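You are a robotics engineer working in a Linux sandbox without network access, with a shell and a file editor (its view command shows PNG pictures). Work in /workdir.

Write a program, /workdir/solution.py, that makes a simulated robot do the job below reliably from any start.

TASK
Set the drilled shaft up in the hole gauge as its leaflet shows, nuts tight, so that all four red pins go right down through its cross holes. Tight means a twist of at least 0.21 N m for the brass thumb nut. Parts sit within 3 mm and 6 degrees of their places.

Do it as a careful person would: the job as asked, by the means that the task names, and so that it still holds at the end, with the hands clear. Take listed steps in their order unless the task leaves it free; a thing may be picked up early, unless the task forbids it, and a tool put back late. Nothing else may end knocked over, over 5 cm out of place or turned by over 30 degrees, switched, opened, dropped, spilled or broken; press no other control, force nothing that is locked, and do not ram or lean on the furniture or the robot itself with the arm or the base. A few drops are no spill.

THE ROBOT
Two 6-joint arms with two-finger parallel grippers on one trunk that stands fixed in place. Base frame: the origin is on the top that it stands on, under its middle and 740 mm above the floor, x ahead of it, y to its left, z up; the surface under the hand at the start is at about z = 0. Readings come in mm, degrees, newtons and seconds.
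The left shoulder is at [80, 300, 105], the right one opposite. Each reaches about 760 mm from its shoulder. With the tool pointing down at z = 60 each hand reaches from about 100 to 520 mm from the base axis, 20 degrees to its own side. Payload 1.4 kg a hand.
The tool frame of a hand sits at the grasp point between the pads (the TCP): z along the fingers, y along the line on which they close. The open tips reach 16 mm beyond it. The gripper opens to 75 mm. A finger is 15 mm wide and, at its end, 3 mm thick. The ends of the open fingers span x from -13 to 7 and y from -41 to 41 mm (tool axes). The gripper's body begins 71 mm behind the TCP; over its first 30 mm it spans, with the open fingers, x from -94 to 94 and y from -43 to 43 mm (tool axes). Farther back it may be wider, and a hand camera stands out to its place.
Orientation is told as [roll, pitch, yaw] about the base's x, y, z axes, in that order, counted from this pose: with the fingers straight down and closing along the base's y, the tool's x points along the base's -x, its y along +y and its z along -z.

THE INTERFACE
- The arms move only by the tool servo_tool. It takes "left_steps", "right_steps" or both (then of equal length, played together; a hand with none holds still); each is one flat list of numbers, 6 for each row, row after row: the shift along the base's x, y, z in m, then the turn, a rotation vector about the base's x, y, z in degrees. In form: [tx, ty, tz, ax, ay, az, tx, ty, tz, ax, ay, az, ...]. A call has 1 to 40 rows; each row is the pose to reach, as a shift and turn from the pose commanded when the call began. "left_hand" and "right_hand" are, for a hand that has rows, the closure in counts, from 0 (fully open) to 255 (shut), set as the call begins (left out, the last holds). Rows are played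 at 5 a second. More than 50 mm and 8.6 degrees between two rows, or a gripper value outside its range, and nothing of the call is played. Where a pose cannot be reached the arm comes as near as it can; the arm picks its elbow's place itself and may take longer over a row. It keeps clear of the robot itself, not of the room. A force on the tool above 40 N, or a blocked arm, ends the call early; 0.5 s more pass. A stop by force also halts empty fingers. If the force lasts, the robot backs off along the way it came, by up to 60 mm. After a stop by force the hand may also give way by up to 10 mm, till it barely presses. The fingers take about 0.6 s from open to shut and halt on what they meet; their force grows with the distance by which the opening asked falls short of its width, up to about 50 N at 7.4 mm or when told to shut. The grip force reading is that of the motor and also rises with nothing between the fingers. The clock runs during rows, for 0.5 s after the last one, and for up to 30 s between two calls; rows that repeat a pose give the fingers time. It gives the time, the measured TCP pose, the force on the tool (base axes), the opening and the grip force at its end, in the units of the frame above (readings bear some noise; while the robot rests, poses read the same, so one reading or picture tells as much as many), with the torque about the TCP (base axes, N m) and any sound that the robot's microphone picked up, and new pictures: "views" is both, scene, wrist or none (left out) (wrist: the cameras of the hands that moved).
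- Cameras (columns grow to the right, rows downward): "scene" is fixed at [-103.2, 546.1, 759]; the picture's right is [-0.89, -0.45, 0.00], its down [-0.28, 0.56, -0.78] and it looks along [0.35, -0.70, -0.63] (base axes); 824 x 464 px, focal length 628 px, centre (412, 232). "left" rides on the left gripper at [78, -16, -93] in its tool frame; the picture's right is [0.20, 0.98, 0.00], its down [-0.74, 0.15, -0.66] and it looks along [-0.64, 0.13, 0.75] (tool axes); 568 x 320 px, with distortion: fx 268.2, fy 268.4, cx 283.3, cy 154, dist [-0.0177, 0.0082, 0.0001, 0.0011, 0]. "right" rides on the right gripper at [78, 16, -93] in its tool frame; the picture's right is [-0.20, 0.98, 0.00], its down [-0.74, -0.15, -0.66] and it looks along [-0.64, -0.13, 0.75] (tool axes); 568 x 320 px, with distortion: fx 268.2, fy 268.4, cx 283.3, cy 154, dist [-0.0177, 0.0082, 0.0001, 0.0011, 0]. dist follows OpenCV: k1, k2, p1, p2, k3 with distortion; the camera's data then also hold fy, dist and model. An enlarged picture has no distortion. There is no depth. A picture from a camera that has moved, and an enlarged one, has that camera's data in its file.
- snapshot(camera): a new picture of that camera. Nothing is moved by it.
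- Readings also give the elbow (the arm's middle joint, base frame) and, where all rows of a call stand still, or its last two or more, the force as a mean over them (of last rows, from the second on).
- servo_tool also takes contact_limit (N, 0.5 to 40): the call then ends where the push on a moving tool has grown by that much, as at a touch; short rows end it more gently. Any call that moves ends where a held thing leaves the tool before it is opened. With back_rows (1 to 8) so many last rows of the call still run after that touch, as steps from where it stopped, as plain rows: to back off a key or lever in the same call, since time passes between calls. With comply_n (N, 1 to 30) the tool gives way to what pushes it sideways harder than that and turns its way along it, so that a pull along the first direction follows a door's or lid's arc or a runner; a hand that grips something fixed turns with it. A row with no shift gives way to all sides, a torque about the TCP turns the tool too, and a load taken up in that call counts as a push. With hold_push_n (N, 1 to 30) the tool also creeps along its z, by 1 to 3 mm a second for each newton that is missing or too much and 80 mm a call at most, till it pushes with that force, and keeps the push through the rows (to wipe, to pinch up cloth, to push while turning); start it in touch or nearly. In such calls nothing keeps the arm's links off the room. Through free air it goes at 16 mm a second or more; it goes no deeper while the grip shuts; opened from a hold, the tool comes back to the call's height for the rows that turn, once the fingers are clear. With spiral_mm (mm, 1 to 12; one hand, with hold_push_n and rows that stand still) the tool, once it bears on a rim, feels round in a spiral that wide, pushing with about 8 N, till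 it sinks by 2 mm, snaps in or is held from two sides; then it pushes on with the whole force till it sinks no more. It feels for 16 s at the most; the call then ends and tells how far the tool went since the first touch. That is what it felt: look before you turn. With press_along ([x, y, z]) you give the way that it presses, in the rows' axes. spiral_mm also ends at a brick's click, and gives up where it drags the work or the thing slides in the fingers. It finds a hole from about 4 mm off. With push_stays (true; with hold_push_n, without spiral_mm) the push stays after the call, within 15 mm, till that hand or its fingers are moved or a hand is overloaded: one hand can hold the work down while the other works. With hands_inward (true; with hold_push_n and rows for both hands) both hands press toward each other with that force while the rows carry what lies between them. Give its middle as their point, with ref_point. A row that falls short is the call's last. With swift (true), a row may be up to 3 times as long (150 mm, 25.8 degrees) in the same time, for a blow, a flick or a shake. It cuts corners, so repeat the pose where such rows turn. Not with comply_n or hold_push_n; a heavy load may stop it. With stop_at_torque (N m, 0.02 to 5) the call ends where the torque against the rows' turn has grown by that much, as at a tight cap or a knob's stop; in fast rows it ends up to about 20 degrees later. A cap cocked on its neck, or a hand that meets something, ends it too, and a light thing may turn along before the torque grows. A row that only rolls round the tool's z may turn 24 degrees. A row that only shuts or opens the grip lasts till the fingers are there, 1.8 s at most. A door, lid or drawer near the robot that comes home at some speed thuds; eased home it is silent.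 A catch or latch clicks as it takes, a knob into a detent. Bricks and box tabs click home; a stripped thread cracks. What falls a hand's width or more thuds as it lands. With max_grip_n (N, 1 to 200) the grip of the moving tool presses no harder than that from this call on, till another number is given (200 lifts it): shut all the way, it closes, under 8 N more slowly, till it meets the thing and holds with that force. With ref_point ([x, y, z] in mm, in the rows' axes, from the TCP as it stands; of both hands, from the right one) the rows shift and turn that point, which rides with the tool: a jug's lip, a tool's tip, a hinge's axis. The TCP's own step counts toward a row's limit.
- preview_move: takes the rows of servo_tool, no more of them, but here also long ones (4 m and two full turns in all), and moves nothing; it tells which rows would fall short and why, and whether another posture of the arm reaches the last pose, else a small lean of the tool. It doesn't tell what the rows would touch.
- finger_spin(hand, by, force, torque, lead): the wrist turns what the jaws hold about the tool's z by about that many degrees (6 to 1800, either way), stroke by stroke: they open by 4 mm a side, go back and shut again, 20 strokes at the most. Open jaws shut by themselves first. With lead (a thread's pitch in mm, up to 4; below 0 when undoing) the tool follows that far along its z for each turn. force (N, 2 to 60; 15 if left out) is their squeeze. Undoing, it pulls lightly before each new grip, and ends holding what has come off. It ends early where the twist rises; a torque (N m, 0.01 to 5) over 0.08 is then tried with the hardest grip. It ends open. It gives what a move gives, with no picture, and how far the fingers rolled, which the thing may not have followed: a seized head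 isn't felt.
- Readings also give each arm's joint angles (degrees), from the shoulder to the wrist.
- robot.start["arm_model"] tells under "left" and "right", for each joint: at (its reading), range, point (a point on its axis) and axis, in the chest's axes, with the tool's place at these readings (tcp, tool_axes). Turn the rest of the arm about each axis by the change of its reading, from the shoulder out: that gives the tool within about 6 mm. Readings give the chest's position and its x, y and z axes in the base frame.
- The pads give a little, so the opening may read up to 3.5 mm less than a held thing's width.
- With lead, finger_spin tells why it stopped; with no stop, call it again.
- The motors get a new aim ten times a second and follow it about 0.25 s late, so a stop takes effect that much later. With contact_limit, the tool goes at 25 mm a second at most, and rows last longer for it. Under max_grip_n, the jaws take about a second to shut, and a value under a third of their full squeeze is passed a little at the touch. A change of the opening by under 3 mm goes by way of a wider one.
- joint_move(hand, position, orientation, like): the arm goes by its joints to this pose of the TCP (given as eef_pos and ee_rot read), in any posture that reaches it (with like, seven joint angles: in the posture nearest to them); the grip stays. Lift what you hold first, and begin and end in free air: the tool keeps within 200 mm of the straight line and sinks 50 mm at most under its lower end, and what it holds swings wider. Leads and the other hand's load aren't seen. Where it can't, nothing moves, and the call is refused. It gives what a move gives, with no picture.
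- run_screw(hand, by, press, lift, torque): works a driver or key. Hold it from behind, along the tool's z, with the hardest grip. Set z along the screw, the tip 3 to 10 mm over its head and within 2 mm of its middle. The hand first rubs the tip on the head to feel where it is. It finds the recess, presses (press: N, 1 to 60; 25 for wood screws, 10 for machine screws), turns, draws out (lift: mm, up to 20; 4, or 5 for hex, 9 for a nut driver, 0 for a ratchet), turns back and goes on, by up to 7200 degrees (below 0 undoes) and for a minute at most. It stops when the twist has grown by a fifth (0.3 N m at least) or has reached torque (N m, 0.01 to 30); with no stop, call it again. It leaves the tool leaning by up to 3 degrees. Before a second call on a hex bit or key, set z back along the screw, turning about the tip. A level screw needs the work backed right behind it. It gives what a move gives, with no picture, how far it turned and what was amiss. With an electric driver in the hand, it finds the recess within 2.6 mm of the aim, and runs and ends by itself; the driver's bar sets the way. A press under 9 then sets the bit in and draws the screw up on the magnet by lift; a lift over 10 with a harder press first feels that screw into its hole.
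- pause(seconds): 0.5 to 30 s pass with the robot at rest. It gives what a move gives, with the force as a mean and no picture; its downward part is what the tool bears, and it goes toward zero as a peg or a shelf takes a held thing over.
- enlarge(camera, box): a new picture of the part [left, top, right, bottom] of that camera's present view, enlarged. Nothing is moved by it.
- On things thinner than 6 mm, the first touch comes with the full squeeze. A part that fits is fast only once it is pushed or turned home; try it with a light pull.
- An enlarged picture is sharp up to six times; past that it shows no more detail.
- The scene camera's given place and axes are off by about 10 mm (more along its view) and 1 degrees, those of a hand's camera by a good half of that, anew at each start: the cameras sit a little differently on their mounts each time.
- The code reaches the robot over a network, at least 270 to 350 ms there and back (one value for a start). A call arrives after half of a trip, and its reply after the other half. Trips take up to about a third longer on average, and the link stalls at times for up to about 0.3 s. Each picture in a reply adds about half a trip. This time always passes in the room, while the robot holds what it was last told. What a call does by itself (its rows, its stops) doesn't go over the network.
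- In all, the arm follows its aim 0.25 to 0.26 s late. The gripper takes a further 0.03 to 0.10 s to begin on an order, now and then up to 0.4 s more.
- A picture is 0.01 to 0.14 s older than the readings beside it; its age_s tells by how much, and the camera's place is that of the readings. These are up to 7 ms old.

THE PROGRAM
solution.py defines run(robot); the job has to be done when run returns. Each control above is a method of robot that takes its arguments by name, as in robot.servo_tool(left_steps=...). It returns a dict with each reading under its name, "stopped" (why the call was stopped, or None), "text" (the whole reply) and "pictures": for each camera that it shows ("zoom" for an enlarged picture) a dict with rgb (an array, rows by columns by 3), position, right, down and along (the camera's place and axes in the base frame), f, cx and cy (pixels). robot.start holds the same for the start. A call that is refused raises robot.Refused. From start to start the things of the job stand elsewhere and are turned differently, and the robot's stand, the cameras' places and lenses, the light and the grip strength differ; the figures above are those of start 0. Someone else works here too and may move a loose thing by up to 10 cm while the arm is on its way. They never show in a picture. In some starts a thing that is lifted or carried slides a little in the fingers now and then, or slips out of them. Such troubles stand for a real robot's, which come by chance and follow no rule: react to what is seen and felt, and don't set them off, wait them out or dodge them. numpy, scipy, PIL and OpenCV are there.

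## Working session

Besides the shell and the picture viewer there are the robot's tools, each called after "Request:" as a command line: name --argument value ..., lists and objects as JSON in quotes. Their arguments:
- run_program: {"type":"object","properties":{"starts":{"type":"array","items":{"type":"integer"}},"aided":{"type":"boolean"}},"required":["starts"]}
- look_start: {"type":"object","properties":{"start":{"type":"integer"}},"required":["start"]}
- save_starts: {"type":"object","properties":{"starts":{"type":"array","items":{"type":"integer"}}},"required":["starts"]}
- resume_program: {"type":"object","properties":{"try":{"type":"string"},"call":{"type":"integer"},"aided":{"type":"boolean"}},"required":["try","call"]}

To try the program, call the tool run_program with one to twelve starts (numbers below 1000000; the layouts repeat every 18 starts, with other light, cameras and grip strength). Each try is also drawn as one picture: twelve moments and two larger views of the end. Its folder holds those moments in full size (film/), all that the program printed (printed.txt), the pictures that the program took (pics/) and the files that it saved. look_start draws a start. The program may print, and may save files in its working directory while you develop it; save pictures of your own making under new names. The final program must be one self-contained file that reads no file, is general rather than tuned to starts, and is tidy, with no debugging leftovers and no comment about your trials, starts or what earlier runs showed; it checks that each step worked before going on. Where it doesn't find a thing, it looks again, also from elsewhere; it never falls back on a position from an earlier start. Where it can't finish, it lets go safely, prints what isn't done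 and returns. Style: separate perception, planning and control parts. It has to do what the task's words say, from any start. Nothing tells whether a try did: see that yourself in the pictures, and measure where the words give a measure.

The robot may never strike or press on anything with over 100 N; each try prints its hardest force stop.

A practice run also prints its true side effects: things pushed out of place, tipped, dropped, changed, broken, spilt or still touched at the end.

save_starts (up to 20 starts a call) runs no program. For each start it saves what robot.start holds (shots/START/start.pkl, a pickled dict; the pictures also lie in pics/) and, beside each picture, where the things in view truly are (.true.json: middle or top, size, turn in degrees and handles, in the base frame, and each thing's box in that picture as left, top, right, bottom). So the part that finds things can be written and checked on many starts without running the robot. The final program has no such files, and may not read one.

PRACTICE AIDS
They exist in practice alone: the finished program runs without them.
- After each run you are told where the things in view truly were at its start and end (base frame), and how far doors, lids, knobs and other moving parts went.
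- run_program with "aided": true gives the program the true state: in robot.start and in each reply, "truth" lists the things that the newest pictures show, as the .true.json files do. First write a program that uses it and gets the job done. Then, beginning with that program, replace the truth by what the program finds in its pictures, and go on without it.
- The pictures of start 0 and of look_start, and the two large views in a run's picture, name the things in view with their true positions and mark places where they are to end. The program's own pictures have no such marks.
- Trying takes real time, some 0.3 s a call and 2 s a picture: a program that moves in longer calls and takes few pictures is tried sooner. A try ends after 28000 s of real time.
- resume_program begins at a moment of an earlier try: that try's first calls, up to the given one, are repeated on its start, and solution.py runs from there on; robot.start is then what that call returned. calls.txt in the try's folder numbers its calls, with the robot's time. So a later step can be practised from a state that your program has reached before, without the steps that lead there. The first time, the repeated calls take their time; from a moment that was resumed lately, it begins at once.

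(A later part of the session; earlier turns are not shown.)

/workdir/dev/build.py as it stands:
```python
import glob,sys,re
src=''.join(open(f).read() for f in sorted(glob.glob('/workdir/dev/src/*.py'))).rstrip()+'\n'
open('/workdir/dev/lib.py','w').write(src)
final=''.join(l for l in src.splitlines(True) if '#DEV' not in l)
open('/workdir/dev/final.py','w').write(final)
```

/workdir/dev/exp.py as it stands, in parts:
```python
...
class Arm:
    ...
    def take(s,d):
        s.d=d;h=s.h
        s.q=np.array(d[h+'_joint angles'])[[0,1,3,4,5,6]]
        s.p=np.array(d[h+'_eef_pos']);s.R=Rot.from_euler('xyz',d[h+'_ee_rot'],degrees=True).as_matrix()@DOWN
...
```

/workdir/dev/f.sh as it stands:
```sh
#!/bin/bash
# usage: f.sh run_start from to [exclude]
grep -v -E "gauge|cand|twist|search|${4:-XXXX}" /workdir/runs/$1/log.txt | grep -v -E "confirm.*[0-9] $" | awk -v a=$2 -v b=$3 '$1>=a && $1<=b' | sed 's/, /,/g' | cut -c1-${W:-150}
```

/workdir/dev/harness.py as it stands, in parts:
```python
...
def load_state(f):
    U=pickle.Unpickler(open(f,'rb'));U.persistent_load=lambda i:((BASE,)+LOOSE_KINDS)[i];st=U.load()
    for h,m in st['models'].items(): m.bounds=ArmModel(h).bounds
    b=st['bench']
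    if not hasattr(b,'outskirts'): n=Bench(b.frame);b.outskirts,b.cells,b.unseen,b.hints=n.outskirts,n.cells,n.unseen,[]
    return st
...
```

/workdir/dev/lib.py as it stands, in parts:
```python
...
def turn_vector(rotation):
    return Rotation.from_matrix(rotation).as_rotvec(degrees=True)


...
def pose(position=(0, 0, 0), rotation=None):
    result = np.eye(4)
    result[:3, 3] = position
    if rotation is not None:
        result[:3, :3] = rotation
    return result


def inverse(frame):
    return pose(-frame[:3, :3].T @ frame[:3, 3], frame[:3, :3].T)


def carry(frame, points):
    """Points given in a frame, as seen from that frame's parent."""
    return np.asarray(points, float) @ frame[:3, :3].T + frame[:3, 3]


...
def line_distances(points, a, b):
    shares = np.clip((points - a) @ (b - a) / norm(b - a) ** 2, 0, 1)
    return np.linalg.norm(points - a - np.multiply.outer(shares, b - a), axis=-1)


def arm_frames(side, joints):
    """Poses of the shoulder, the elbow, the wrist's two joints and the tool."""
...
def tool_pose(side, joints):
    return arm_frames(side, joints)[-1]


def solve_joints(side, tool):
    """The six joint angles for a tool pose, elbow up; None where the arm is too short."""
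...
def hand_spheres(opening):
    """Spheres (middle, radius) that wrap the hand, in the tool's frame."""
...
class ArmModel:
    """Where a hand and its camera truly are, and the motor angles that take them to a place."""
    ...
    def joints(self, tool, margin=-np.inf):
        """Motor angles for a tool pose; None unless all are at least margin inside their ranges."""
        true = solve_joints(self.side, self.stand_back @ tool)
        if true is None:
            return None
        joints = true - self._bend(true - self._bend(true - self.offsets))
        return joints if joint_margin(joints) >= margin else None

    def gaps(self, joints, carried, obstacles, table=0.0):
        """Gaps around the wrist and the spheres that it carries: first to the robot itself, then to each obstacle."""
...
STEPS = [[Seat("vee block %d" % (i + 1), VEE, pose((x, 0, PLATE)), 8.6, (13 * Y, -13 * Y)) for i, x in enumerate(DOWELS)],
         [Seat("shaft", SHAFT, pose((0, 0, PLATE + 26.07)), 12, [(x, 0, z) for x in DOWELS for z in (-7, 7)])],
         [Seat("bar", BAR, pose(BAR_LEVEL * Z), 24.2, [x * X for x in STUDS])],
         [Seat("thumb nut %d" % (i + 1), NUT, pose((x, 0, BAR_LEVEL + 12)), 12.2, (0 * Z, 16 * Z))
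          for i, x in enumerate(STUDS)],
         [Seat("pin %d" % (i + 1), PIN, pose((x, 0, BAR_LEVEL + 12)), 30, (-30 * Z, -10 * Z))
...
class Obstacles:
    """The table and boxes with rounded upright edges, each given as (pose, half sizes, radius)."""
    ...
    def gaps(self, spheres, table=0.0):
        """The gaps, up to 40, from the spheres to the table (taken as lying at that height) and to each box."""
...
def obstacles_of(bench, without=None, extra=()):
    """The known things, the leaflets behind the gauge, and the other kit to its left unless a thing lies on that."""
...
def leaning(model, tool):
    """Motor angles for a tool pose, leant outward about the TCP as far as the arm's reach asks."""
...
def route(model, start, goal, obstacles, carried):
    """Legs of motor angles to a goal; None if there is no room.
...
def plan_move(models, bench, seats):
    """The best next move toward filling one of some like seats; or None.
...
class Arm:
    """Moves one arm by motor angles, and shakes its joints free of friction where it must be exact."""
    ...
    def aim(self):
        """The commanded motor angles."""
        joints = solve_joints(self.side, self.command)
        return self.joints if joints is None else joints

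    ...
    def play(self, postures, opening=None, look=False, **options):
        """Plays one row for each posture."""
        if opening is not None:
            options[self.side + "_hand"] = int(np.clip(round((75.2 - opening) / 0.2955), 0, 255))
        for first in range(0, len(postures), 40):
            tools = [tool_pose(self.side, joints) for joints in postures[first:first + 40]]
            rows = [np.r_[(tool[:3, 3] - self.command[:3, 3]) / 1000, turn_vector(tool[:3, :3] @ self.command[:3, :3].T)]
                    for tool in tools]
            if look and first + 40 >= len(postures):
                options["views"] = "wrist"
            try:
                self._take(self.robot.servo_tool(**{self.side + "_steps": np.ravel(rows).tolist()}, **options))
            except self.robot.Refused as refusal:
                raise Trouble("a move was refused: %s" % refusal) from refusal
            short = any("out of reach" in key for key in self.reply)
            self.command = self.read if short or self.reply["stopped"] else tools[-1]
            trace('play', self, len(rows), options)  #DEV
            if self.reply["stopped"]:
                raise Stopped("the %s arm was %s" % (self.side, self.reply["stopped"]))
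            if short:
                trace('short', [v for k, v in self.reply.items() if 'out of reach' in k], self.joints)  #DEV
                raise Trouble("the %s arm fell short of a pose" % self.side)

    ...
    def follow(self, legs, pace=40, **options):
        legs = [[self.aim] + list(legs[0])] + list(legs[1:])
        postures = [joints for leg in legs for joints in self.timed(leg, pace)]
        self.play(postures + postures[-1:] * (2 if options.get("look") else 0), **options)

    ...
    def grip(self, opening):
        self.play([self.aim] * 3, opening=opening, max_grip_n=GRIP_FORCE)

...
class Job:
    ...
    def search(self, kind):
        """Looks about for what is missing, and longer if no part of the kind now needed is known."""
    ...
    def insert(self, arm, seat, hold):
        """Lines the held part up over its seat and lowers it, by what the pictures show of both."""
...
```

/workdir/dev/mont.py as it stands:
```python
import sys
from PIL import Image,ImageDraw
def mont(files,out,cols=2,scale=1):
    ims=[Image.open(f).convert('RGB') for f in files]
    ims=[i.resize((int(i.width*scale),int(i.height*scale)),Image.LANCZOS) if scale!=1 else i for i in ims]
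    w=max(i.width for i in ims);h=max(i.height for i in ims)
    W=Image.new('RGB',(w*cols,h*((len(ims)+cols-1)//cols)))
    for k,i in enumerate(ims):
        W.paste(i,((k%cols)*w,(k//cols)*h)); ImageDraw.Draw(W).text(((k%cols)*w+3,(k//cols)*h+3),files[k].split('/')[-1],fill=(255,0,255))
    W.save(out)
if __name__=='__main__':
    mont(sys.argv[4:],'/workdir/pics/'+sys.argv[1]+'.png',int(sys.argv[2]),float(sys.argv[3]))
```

```bash
cd /workdir/dev; python3 build.py; cat > t_q.py <<'E'
from harness import *
import pickle,glob
st=load_state('/workdir/runs/017_start1/state_165.pkl');b=st['bench'];M=st['models']
m=plan_move(M,b,STEPS[1]);mod=M[m.side];print(m.side,m.cost)
a=st['arms'][m.side];aim=solve_joints(m.side,a['command']);print(aim.round())
tool=m.take.pose@m.grip.tool
print(mod.joints(tool).round(1))
goal=leaning(mod,tool@pose(-45*Z));print(goal.round(1))
legs=route(mod,aim,goal,obstacles_of(b),hand_spheres(30))
for l in legs: print(np.array(l).round(1))
s=pickle.load(open(glob.glob('/workdir/shots/*/start.pkl')[0],'rb'))
for j in s['arm_model']['right']['joints'] if isinstance(s['arm_model']['right'],dict) and 'joints' in s['arm_model']['right'] else [s['arm_model']['right']]: print(j)
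E
python3 t_q.py; grep -h " short \[" ../runs/01[0-7]*/log.txt | sed 's/(1 is at the shoulder)//' | cut -c1-170
```

```text
right 31.429618757922878
[-35.  -5. 100.  70.  90.   0.]
[ 44.   54.3  43.8  74.3  88.1 -28.6]
[ 43.8  56.6  29.   85.8  88.1 -28.8]
[[-35.   -5.  100.   70.   90.    0. ]
 [-32.1  -3.1  97.6  70.4  89.9  -1.1]
 [-29.2  -1.3  95.3  70.8  89.9  -2.1]
 [-26.2   0.6  92.9  71.2  89.8  -3.2]
 [-23.3   2.4  90.6  71.6  89.8  -4.2]
 [-20.4   4.3  88.2  72.   89.7  -5.3]
 [-17.5   6.2  85.9  72.4  89.6  -6.4]
 [-14.6   8.   83.5  72.8  89.6  -7.4]
 [-11.7   9.9  81.2  73.2  89.5  -8.5]
 [ -8.7  11.8  78.8  73.6  89.5  -9.6]
 [ -5.8  13.6  76.5  74.   89.4 -10.6]
 [ -2.9  15.5  74.1  74.4  89.3 -11.7]
 [  0.   17.3  71.8  74.8  89.3 -12.7]
 [  2.9  19.2  69.4  75.2  89.2 -13.8]
 [  5.8  21.1  67.   75.6  89.1 -14.9]
 [  8.8  22.9  64.7  76.   89.1 -15.9]
 [ 11.7  24.8  62.3  76.4  89.  -17. ]
 [ 14.6  26.7  60.   76.8  89.  -18.1]
 [ 17.5  28.5  57.6  77.2  88.9 -19.1]
 [ 20.4  30.4  55.3  77.6  88.8 -20.2]
 [ 23.3  32.2  52.9  78.   88.8 -21.2]
 [ 26.3  34.1  50.6  78.4  88.7 -22.3]
 [ 29.2  36.   48.2  78.8  88.7 -23.4]
 [ 32.1  37.8  45.9  79.2  88.6 -24.4]
 [ 35.   39.7  43.5  79.6  88.5 -25.5]
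 [ 37.9  41.6  41.2  80.   88.5 -26.6]
 [ 40.8  43.4  38.8  80.4  88.4 -27.6]
 [ 43.8  45.3  36.4  80.8  88.4 -28.7]]
[[ 43.8  45.3  36.4  80.8  88.4 -28.7]
 [ 43.8  51.1  30.2  85.2  88.2 -28.7]
 [ 43.8  53.5  30.2  85.2  88.2 -28.8]
 [ 43.8  56.6  29.   85.8  88.1 -28.8]]
{'at': [0.41, 26.18, 0.0, 73.32, 82.83, 89.7, 0.81], 'range': [[-148.0, 173.0], [-88.0, 118.0], [0.0, 0.0], [2.0, 175.0], [-88.0, 88.0], [2.0, 178.0], [-118.0, 118.0]], 'point': [[60.0, -300.0, -40.9], [80.0, -299.8, 0.0], [80.0, -299.8, 0.0], [196.5, -299.0, 237.0], [448.0, -297.2, 255.7], [484.4, -296.9, 180.2], [443.5, -297.0, 146.5]], 'axis': [[0.0, 0.0, 1.0], [-0.0072, 1.0, 0.0], [0.0, 0.0, 0.0], [-0.0072, 1.0, 0.0], [-0.0072, 1.0, 0.0], [-0.9991, -0.0072, 0.0407], [-0.0407, 0.0049, -0.9992]], 'slides': [False, False, False, False, False, False, False], 'tcp': [394.2, -296.1, 17.4], 'tool_axes': [[-0.9991, 0.007, 0.0408], [0.0072, 1.0, 0.0046], [-0.0407, 0.0049, -0.9992]]}
1159 short ["row 17 (row 17: the arm would meet the robot's body; short by 7.0 mm and 4.0 degrees)"] [98.2, -6.4, 100.9, 71.5, 89.7, -9.4]
1161 short ["row 2 (row 2: the arm would meet the robot's body; short by 3.0 mm and 1.0 degrees)"] [98.1, -7.0, 101.5, 71.1, 89.7, -9.5]
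1162 short ["row 2 (row 2: the arm would meet the robot's body; short by 4.0 mm and 1.0 degrees)"] [98.1, -7.5, 102.1, 70.6, 89.7, -9.9]
1132 short ["row 6 (row 6: the arm would meet the robot's body; short by 5.0 mm and 1.0 degrees)"] [96.5, -21.9, 146.6, 58.4, 125.9, 90.5]
1135 short ["row 1 (row 1: the arm would meet the robot's body; short by 3.0 mm and 0.0 degrees)"] [96.7, -22.3, 146.8, 58.4, 125.9, 90.5]
 427 short ['row 9 (row 9: the arm would meet the other arm; short by 5.0 mm and 1.0 degrees)'] [77.9, 43.9, 67.1, 42.1, 76.2, -30.4]
 435 short ['row 12 (row 12: the arm would meet the other arm; short by 1.0 mm and 3.0 degrees)'] [84.6, 44.7, 50.1, 67.6, 93.0, -75.3]
 445 short ['row 1 (row 1: the arm would meet the other arm; short by 2.0 mm and 3.0 degrees)'] [84.7, 45.0, 41.9, 77.1, 93.2, -75.2]
 448 short ['row 3 (row 3: the arm would meet the other arm; short by 8.0 mm and 0.0 degrees)'] [84.6, 44.8, 40.4, 78.6, 93.3, -75.0]
 465 short ['row 2 (row 2: the arm would meet the other arm; short by 4.0 mm and 1.0 degrees)'] [78.0, 43.6, 68.0, 41.3, 76.6, -29.9]
 476 short ['row 13 (row 13: the arm would meet the other arm; short by 4.0 mm and 8.0 degrees)'] [84.9, 44.8, 49.8, 68.4, 94.0, -76.9]
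 483 short ['row 2 (row 2: the arm would meet the other arm; short by 3.0 mm and 5.0 degrees)'] [84.8, 44.7, 49.1, 69.2, 94.2, -74.0]
 493 short ['row 1 (row 1: the arm would meet the other arm; short by 3.0 mm and 4.0 degrees)'] [84.7, 45.0, 40.1, 78.8, 94.2, -74.0]
 496 short ['row 2 (row 2: the arm would meet the other arm; short by 3.0 mm and 1.0 degrees)'] [84.6, 44.8, 38.7, 80.1, 94.2, -74.1]
1204 short ['row 12 (row 12: the arm would meet the other arm; short by 5.0 mm and 2.0 degrees)'] [83.5, 55.0, 34.2, 85.2, 89.7, 54.2]
1240 short ["row 2 (row 2: the arm would meet the robot's body; short by 3.0 mm and 1.0 degrees)"] [100.9, -14.0, 139.0, 60.9, 94.9, -43.9]
 465 short ['row 21 (row 21: joint 4 at its end ; short by 27.0 mm and 5.0 degrees)'] [43.8, 50.0, 25.3, 74.6, 88.7, -28.2]
 468 short ['row 4 (row 4: joint 4 at its end ; short by 4.0 mm and 1.0 degrees)'] [43.6, 48.4, 27.5, 76.5, 88.5, -28.9]
 675 short ['row 11 (row 11: joint 4 at its end ; short by 16.0 mm and 7.0 degrees)'] [41.6, 19.4, 84.0, 84.5, 85.6, -33.5]
1658 short ["row 7 (row 7: the arm would meet the robot's body; short by 7.0 mm and 1.0 degrees)"] [92.5, 3.1, 145.8, 29.9, 158.0, -85.3]
1661 short ["row 1 (row 1: the arm would meet the robot's body; short by 6.0 mm and 1.0 degrees)"] [92.5, 3.1, 145.8, 29.6, 158.3, -86.0]
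2112 short ["row 8 (row 8: the arm would meet the robot's body; short by 4.0 mm and 1.0 degrees)"] [82.8, 34.1, 86.4, 22.4, 99.3, 14.0]
2052 short ['row 31 (row 31: joint 4 at its end ; short by 4.0 mm and 2.0 degrees)'] [50.9, 19.4, 89.3, 86.5, 71.0, 32.8]
3676 short ['row 12 (row 12: joint 4 at its end ; short by 6.0 mm and 2.0 degrees)'] [85.2, 35.9, 80.5, 86.3, 111.5, -33.0]
```

```bash
cd /workdir; cat > solution.py <<'E'
import sys
sys.path.insert(0,'/workdir/dev')
from lib import *
def run(robot):
    arm=Arm(robot,'right')
    def go(j): arm.follow([[arm.aim,np.array(j,float)]])
    def prev(P):
        tools=[tool_pose('right',np.array(j,float)) for j in P]
        rows=[np.r_[(t[:3,3]-arm.command[:3,3])/1000,turn_vector(t[:3,:3]@arm.command[:3,:3].T)] for t in tools]
        r=robot.preview_move(right_steps=np.ravel(rows).tolist());print(r['text'][:420].replace('\n',' | '))
    go([0,20,70,70,90,0]);go([-10,40,45,60,90,0])
    prev([[-10,40,e,60,90,0] for e in range(44,13,-2)])
    prev([[-10,40,45,w,90,0] for w in (65,70,75,80,84,85,86,87,87.5,88,88.5,89,90)])
    for j in ([-10,40,30,60,90,0],[-10,40,24,60,90,0],[-10,40,18,60,90,0],[-10,40,45,60,90,0],[-10,40,45,86,90,0],[-10,40,30,86,90,0],[-10,40,24,86,90,0]):
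        try: go(j);print(j,arm.joints.round(1))
        except Trouble as t: print(j,t,arm.joints.round(1),[v for k,v in arm.reply.items() if 'out of reach' in k])
E
```

```text
(no output)
```

Request:
run_program --starts '[0]'

```text
start 0: the program ran to its end; ended at 16 s after 11 calls; force stops 0; side effects: none; picture: runs/019_start0/film.png
truly, at the start (base frame, mm): vee block middle [157.0, -589.0, 15.0], turned -4.0 degrees; vee block middle [190.0, -242.0, 15.0], turned -93.0 degrees; drilled shaft middle [424.0, -240.0, 21.0], turned -82.0 degrees; gauge bar middle [404.0, -483.0, 6.0], turned -99.0 degrees; check pin middle [225.0, -142.0, 7.0], turned 175.0 degrees; check pin middle [372.0, -124.0, 7.0], turned -177.0 degrees; check pin middle [276.0, -177.0, 30.0], turned 96.0 degrees; check pin middle [372.0, -155.0, 7.0], turned 88.0 degrees; brass thumb nut middle [296.0, -565.0, 8.0], turned 57.0 degrees; brass thumb nut middle [350.0, -641.0, 8.0], turned 47.0 degrees; roller shaft middle [382.0, 352.0, 75.0], turned 90.0 degrees; single shaft rest middle [424.0, -240.0, 12.0], turned -82.0 degrees; toothed pulley middle [322.0, 352.0, 15.0], turned 90.0 degrees; top plate middle [382.0, 210.0, 5.0], turned -90.0 degrees; hole gauge base middle [287.0, -360.0, 39.0], turned -90.0 degrees; long pillar middle [382.0, 464.0, 52.0], turned 90.0 degrees
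truly, at the end (base frame, mm): vee block middle [157.0, -589.0, 15.0], turned -4.0 degrees; vee block middle [190.0, -242.0, 15.0], turned -93.0 degrees; drilled shaft middle [424.0, -240.0, 21.0], turned -82.0 degrees; gauge bar middle [404.0, -483.0, 6.0], turned -99.0 degrees; check pin middle [225.0, -142.0, 7.0], turned 175.0 degrees; check pin middle [372.0, -124.0, 7.0], turned -177.0 degrees; check pin middle [276.0, -177.0, 30.0], turned 96.0 degrees; check pin middle [372.0, -155.0, 7.0], turned 88.0 degrees; brass thumb nut middle [296.0, -565.0, 8.0], turned 57.0 degrees; brass thumb nut middle [350.0, -641.0, 8.0], turned 47.0 degrees; roller shaft middle [382.0, 352.0, 75.0], turned 90.0 degrees; toothed pulley middle [322.0, 352.0, 15.0], turned 90.0 degrees; top plate middle [382.0, 210.0, 5.0], turned -90.0 degrees; hole gauge leaflet middle [597.0, -387.0, 133.0], turned -90.0 degrees; long pillar middle [382.0, 464.0, 52.0], turned 90.0 degrees; kitting board middle [292.0, 408.0, 17.0], turned -90.0 degrees
every row is in reach
right hand would fall short: row 13 (row 13: joint 4 at its end (1 is at the shoulder); short by 4.0 mm and 1.0 degrees; no clear posture reaches the last pose from here; it does with the tool turned by [9.0, -12.0, 1.0] degrees about the base axes)
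[-10, 40, 30, 60, 90, 0] [-9.7 39.5 32.1 59.3 89.7  0.1]
[-10, 40, 24, 60, 90, 0] [-9.7 39.6 25.4 59.6 89.9  0.1]
[-10, 40, 18, 60, 90, 0] [-9.7 37.7 23.6 57.1 90.1  0.1]
[-10, 40, 45, 60, 90, 0] [-10.   37.6  43.7  58.2  89.5   0.5]
[-10, 40, 45, 86, 90, 0] [-10.   39.2  45.1  85.8  90.    0.3]
[-10, 40, 30, 86, 90, 0] [-9.9 39.2 32.9 85.2 90.   0.2]
[-10, 40, 24, 86, 90, 0] [-10.1  40.3  23.4  86.6  89.9   0.2]
```

```bash
cd /workdir/dev; awk '$1>=547 && $1<=636' ../runs/017_start12/log.txt | grep -v "confirm.*[0-9] $" | grep -E "shaft|search|gripp|TROU" | cut -c1-130; W=170 ./f.sh 017_start12 1408 1610 | grep -E "sight|load|TROU|gripped" | head -40
```

```text
 547 DROP shaft [416. 119.  79.]
 550 TROUBLE emulated slip
 558     cand shaft s0.43 v0.97 [424.0, 80.7, 20.7] 0.62 #114
 558 search left [390.0, 99.5, 10.0] {'shaft': 1} #115
 568     cand shaft s0.55 v1.00 [428.7, 117.6, 18.2] 0.53 #116
 568     cand shaft s0.53 v1.00 [461.0, 93.3, 6.2] 0.65 #117
 568     cand shaft s0.52 v1.00 [438.5, 98.9, 7.0] 0.63 #118
 568 search left [410.0, 134.5, 5.0] {'shaft': 1} #119
 580     cand shaft s0.20 v0.97 [382.3, 175.7, 21.3] 0.39 #120
 580     cand shaft s0.51 v0.98 [437.1, 114.0, 5.4] 0.66 #121
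 580 search left [410.0, 134.5, 5.0] {'shaft': 1} #122
 588     cand shaft s0.62 v1.00 [425.5, 119.2, 20.8] 0.64 #123
 588     cand shaft s0.35 v1.00 [423.2, 58.4, 20.6] 0.49 #124
 588     cand shaft s0.52 v1.00 [434.1, 106.8, 2.7] 0.73 #125
 588     cand shaft s0.63 v1.00 [458.9, 64.2, 5.8] 0.54 #126
 588 search left [462.5, 64.5, 5.0] {} #127
 588 MOVE call 216 real 392 shaft left c409 from [459.  64.   6.] tilt 21>33 open 17>30 w10 short 0
 608     confirm shaft s0.57 v0.70 [463.0, 64.7, 4.9] 169.2 #128
 619     at grip shaft s0.42 v0.49  [-4.3, 16.2, 6.2] #129
 622     at grip shaft s0.45 v0.47  [-5.8, 16.3, 5.3] #130
 624     at grip shaft s0.45 v0.49  [-5.7, 16.3, 5.7] #131
 626 gripped 0.2 10
 626 TROUBLE the fingers did not close on the shaft
 631 MOVE call 225 real 408 shaft None
 631 TROUBLE no hand can bring in the shaft
 635     cand shaft s0.56 v1.00 [416.8, 116.9, 20.8] 0.75 #132
 635     cand shaft s0.32 v1.00 [431.4, 129.6, 5.2] 0.49 #133
 635 search left [390.0, 79.5, 10.0] {} #134
 635 MOVE call 227 real 417 shaft left c22 from [417. 117.  21.] tilt 0>0 open 30>30 w10 short 0
1425 gripped 28.9 29.5
1428     load thumb nut s1.00 v0.69  [0.3,-0.0,-0.6,0.2,0.1,-0.1] #327
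1434     load thumb nut s0.96 v0.69  [0.2,0.0,-0.3,-0.4,0.2,0.1] #328
1434   sight thumb nut 2 [[5.8,4.4,27.2],[6.1,4.4,27.2]] cmd [1.6,1.8,26.7] F [-1.8,-3.5,-1.5] w 28.9
1438     load thumb nut s0.95 v0.70  [0.2,0.1,-0.4,-0.2,0.5,0.1] #330
1438   sight thumb nut 2 [[0.7,-2.9,14.4],[0.6,-2.7,14.4]] cmd [0.6,-2.3,15.2] F [0.8,1.5,-0.1] w 28.9
1442     load thumb nut s0.94 v0.72  [0.1,0.0,-0.3,-0.1,0.5,0.0] #332
1442   sight thumb nut 2 [[1.3,-0.4,15.0],[1.1,-0.3,15.0]] cmd [0.6,-0.7,15.6] F [-2.3,-3.4,-2.5] w 28.9
1446     load thumb nut s0.93 v0.72  [0.2,0.0,-0.3,0.0,0.4,-0.0] #334
1446   sight thumb nut 2 [[1.0,0.2,17.7],[0.9,0.3,17.7]] cmd [1.0,0.1,17.7] F [-0.5,-1.0,-1.2] w 28.9
1450     load thumb nut s0.94 v0.72  [0.0,0.0,-0.0,0.0,0.0,-0.0] #336
1450   sight thumb nut 2 [[-0.2,1.1,13.2],[-0.2,1.0,13.2]] cmd [0.7,1.0,8.0] F [1.3,1.1,1.7] w 28.9
1460     load thumb nut s0.94 v0.73  [0.0,0.0,-0.1,-0.0,0.1,0.0] #338
1460   sight thumb nut 2 [[-2.3,0.3,13.1],[-2.1,0.2,13.1]] cmd [-0.6,-0.6,4.8] F [1.6,3.8,4.8] w 28.9
1469     load thumb nut s0.95 v0.73  [0.1,0.0,-0.2,-0.0,0.1,0.0] #340
1469   sight thumb nut 2 [[-0.6,1.4,13.1],[-0.3,1.3,13.1]] cmd [0.3,0.3,5.0] F [0.8,2.3,3.7] w 28.9
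1473     load thumb nut s0.95 v0.73  [-0.1,-0.0,0.0,-0.1,-0.0,0.0] #342
1473   sight thumb nut 2 [[-1.3,-0.0,21.8],[-1.2,-0.1,21.8]] cmd [0.0,-0.2,19.4] F [-0.6,0.2,-0.9] w 28.9
1476     load thumb nut s0.95 v0.73  [-0.0,-0.0,0.0,0.0,-0.1,-0.0] #344
1476   sight thumb nut 2 [[-1.1,0.3,18.0],[-1.0,0.3,18.0]] cmd [-0.8,0.2,17.8] F [0.0,-0.3,-0.5] w 28.9
1480     load thumb nut s0.94 v0.73  [-0.0,-0.0,0.0,0.0,0.0,-0.0] #346
1480   sight thumb nut 2 [[-0.0,1.1,15.2],[-0.0,1.1,15.2]] cmd [0.1,1.0,15.7] F [-1.5,-2.2,-2.1] w 28.9
1484     load thumb nut s0.96 v0.73  [0.0,0.0,-0.0,-0.1,0.0,0.0] #348
1484   sight thumb nut 2 [[-0.4,-1.8,16.7],[-0.4,-1.8,16.7]] cmd [-0.5,-1.8,16.7] F [0.3,1.2,-0.4] w 28.9
1488     load thumb nut s0.95 v0.72  [0.0,-0.0,-0.0,0.1,-0.1,-0.0] #350
1488   sight thumb nut 2 [[0.9,-0.5,18.2],[0.9,-0.5,18.2]] cmd [0.7,-0.2,18.0] F [-0.9,-0.1,-0.6] w 28.9
1492     load thumb nut s0.95 v0.72  [-0.0,-0.0,0.0,-0.1,0.1,0.0] #352
1492   sight thumb nut 2 [[-1.5,0.7,13.1],[-1.3,0.7,13.1]] cmd [-0.5,-0.1,8.3] F [-0.2,-0.7,0.5] w 28.9
1502     load thumb nut s0.94 v0.72  [0.1,-0.0,-0.1,0.0,0.0,-0.0] #354
1502   sight thumb nut 2 [[-0.4,1.1,13.0],[-0.2,1.0,13.0]] cmd [0.5,0.5,4.8] F [0.0,0.7,1.5] w 28.9
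1511     load thumb nut s0.94 v0.72  [0.0,-0.0,-0.0,-0.1,0.0,0.0] #356
1511   sight thumb nut 2 [[-1.5,1.5,13.1],[-1.2,1.3,13.1]] cmd [0.0,0.2,5.2] F [-0.2,-0.4,0.5] w 28.9
1514     load thumb nut s0.95 v0.73  [0.0,0.0,-0.0,-0.0,-0.1,0.0] #358
1514   sight thumb nut 2 [[-0.9,-0.4,19.4],[-0.8,-0.5,19.4]] cmd [-0.2,-0.5,19.0] F [-0.9,-1.3,-2.0] w 28.9
1518     load thumb nut s0.95 v0.73  [0.0,-0.0,0.0,-0.0,-0.0,-0.0] #360
1518   sight thumb nut 2 [[0.2,0.1,18.5],[0.2,0.1,18.5]] cmd [0.3,0.0,18.1] F [-1.3,-2.9,-2.0] w 28.9
1522     load thumb nut s0.94 v0.73  [-0.1,-0.0,0.1,0.0,0.1,-0.0] #362
1522   sight thumb nut 2 [[-2.3,1.1,12.9],[-2.1,1.1,12.9]] cmd [-0.7,0.3,8.2] F [0.5,1.4,0.2] w 28.9
1526     load thumb nut s0.94 v0.73  [0.1,0.0,-0.1,0.1,-0.1,-0.0] #364
1526   sight thumb nut 2 [[-2.1,1.1,13.2],[-1.8,0.9,13.2]] cmd [0.3,0.3,5.5] F [-0.5,-0.6,2.0] w 28.9
```

```bash
cd /workdir/runs; python3 - <<'E'
import glob,re,collections,numpy as np
D=collections.defaultdict(list)
for f in glob.glob('01[3-7]_start*/log.txt'):
    for l in open(f):
        m=re.search(r'(at grip|confirm|load|check) (.*?) s([\d.]+) v([\d.]+)',l)
        if m and ('#' in l): D[m[1],m[2]].append(float(m[3]))
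for k in sorted(D): print(k,len(D[k]),np.percentile(D[k],[0,3,10,25,50,90]).round(2))
E
cd 017_start12; python3 /workdir/dev/mont.py a 2 0.7 ov/116.jpg ov/123.jpg ov/126.jpg ov/132.jpg
```

```text
('at grip', 'bar') 29 [0.75 0.77 0.79 0.82 0.9  0.97]
('at grip', 'pin') 81 [0.82 0.83 0.83 0.85 0.91 0.98]
('at grip', 'shaft') 29 [0.42 0.45 0.57 0.8  0.92 0.97]
('at grip', 'thumb nut') 28 [0.84 0.88 0.9  0.94 0.97 1.  ]
('at grip', 'vee block') 110 [0.61 0.63 0.68 0.85 0.94 0.98]
('check', 'bar') 9 [0.71 0.72 0.76 0.82 0.95 0.97]
('check', 'pin') 51 [0.07 0.07 0.08 0.88 0.93 0.98]
('check', 'shaft') 15 [0.62 0.65 0.7  0.84 0.92 0.97]
('check', 'thumb nut') 371 [0.18 0.89 0.93 0.95 0.97 0.99]
('check', 'vee block') 37 [0.03 0.05 0.12 0.88 0.92 0.98]
('confirm', 'bar') 18 [0.77 0.78 0.8  0.91 0.97 0.99]
('confirm', 'pin') 65 [0.   0.   0.45 0.84 0.92 0.97]
('confirm', 'shaft') 38 [0.33 0.34 0.4  0.54 0.59 0.95]
('confirm', 'thumb nut') 26 [0.32 0.43 0.94 0.95 0.96 0.98]
('confirm', 'vee block') 80 [0.   0.39 0.66 0.72 0.9  0.96]
('load', 'bar') 196 [0.67 0.74 0.78 0.85 0.94 0.97]
('load', 'pin') 244 [0.56 0.69 0.82 0.89 0.92 0.97]
('load', 'shaft') 126 [0.44 0.57 0.62 0.82 0.91 0.97]
('load', 'thumb nut') 225 [0.85 0.89 0.92 0.93 0.95 0.99]
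('load', 'vee block') 648 [0.28 0.56 0.58 0.62 0.8  0.96]
```

View /workdir/pics/a.png

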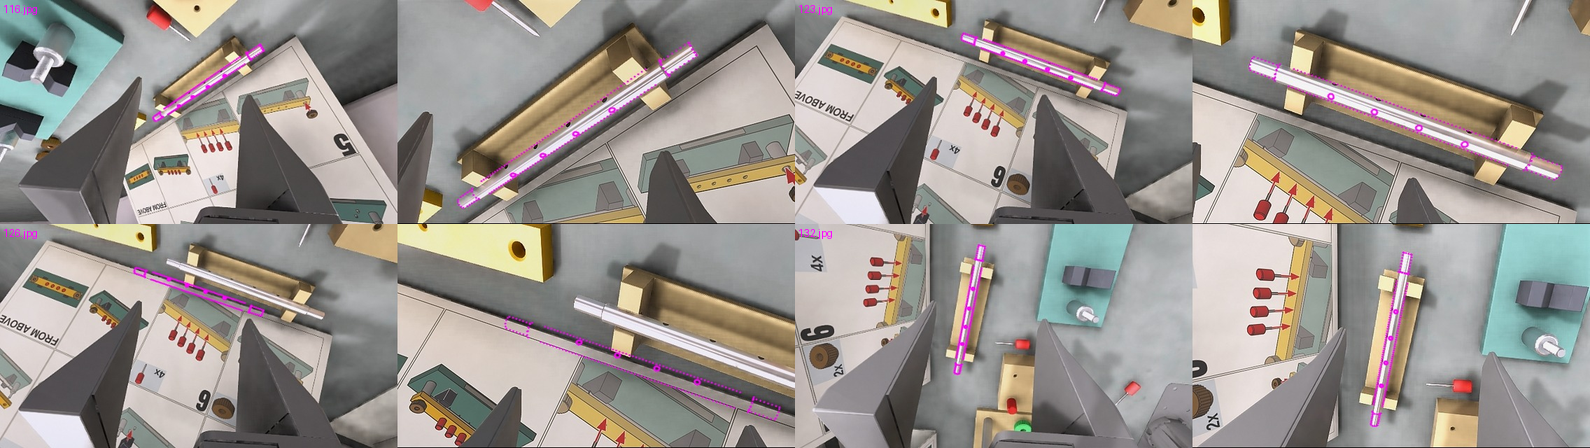

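```bash
cd /workdir/dev; cp -r src src_017; cat ed.py; cat > t_q.py <<'E'
from harness import *
ob=Obstacles(ROBOT_BOXES)
m=ArmModel('right')
for j,o in (([82.8,34.1,86.4,22.4,99.3,14.0],34),([92.5,3.1,145.8,29.9,158.0,-85.3],34),([100.9,-14.0,139.0,60.9,94.9,-43.9],34),([96.5,-21.9,146.6,58.4,125.9,90.5],34),([98.2,-6.4,100.9,71.5,89.7,-9.4],75)):
    j=np.array(j);print(m.gaps(j,hand_spheres(o),ob).round(1),m.tool(j)[:3,3].round())
    _,_,w,r,t=arm_frames('right',j);S=np.vstack([np.c_[carry(t,hand_spheres(o)[:,:3]),hand_spheres(o)[:,3]],np.r_[w[:3,3],45],np.r_[r[:3,3],48]])
    for a,b,d in m.bounds:
        g=line_distances(S[:,:3],a,b)-S[:,3]-d
        if g.min()<25: print('   ',a,b,g.min().round(1),carry(inverse(t),S[g.argmin(),:3]).round(),S[g.argmin()].round())
E
python3 t_q.py
```

```text
import glob
def sub(old,new,count=1):
    hits=[f for f in glob.glob('/workdir/dev/src/*.py') if old in open(f).read()]
    assert len(hits)==1,(hits,old)
    s=open(hits[0]).read();assert count==0 or s.count(old)==count,(s.count(old),old)
    open(hits[0],'w').write(s.replace(old,new))
def between(a,b,new):
    hits=[f for f in glob.glob('/workdir/dev/src/*.py') if a in open(f).read()]
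    assert len(hits)==1,(hits,a)
    s=open(hits[0]).read();assert s.count(a)==1,a;i=s.index(a);j=s.index(b,i+len(a)) if b else len(s)
    open(hits[0],'w').write(s[:i]+new+s[j:])
[ 4.  11.5 40.  18.6 40. ] [140. 210.  28.]
    [ 60. 227.  37.] [ 60. 373.  37.] 7.1 [  6.  36. -40.] [ 97. 201.  62.   3.]
    [ 70. 300.  70.] [ 70. 300. 370.] 4.0 [-83.  40. -62.] [118. 254. 135.   4.]
[10.4 31.9 40.  40.  40. ] [220. -82.  96.]
    [0. 0. 0.] [  0.   0. 110.] 10.4 [ -44.    0. -166.] [ 51. -86. 116.  48.]
[ 4.4 20.8 16.9 40.  40. ] [  78. -160.   37.]
    [  60. -373.   37.] [  60. -227.   37.] 4.4 [ 6. 23. -6.] [  69. -181.   44.    1.]
    [0. 0. 0.] [  0.   0. 110.] 24.6 [-76. -28. -86.] [ 24. -85. 112.  22.]
[ 2.5  7.6 23.6 40.  40. ] [ 104. -150.   25.]
    [  60. -373.   37.] [  60. -227.   37.] 2.5 [  6. -40. -51.] [  74. -191.   65.    3.]
[-16.4  40.   40.   40.   40. ] [ 27. -48. 161.]
    [0. 0. 0.] [  0.   0. 110.] 21.5 [-10.  37.  12.] [ -9. -45. 154.   0.]
    [-21   0 117] [-168    0  563] -16.4 [-83.  61. -62.] [-50.  -2. 242.   4.]
```

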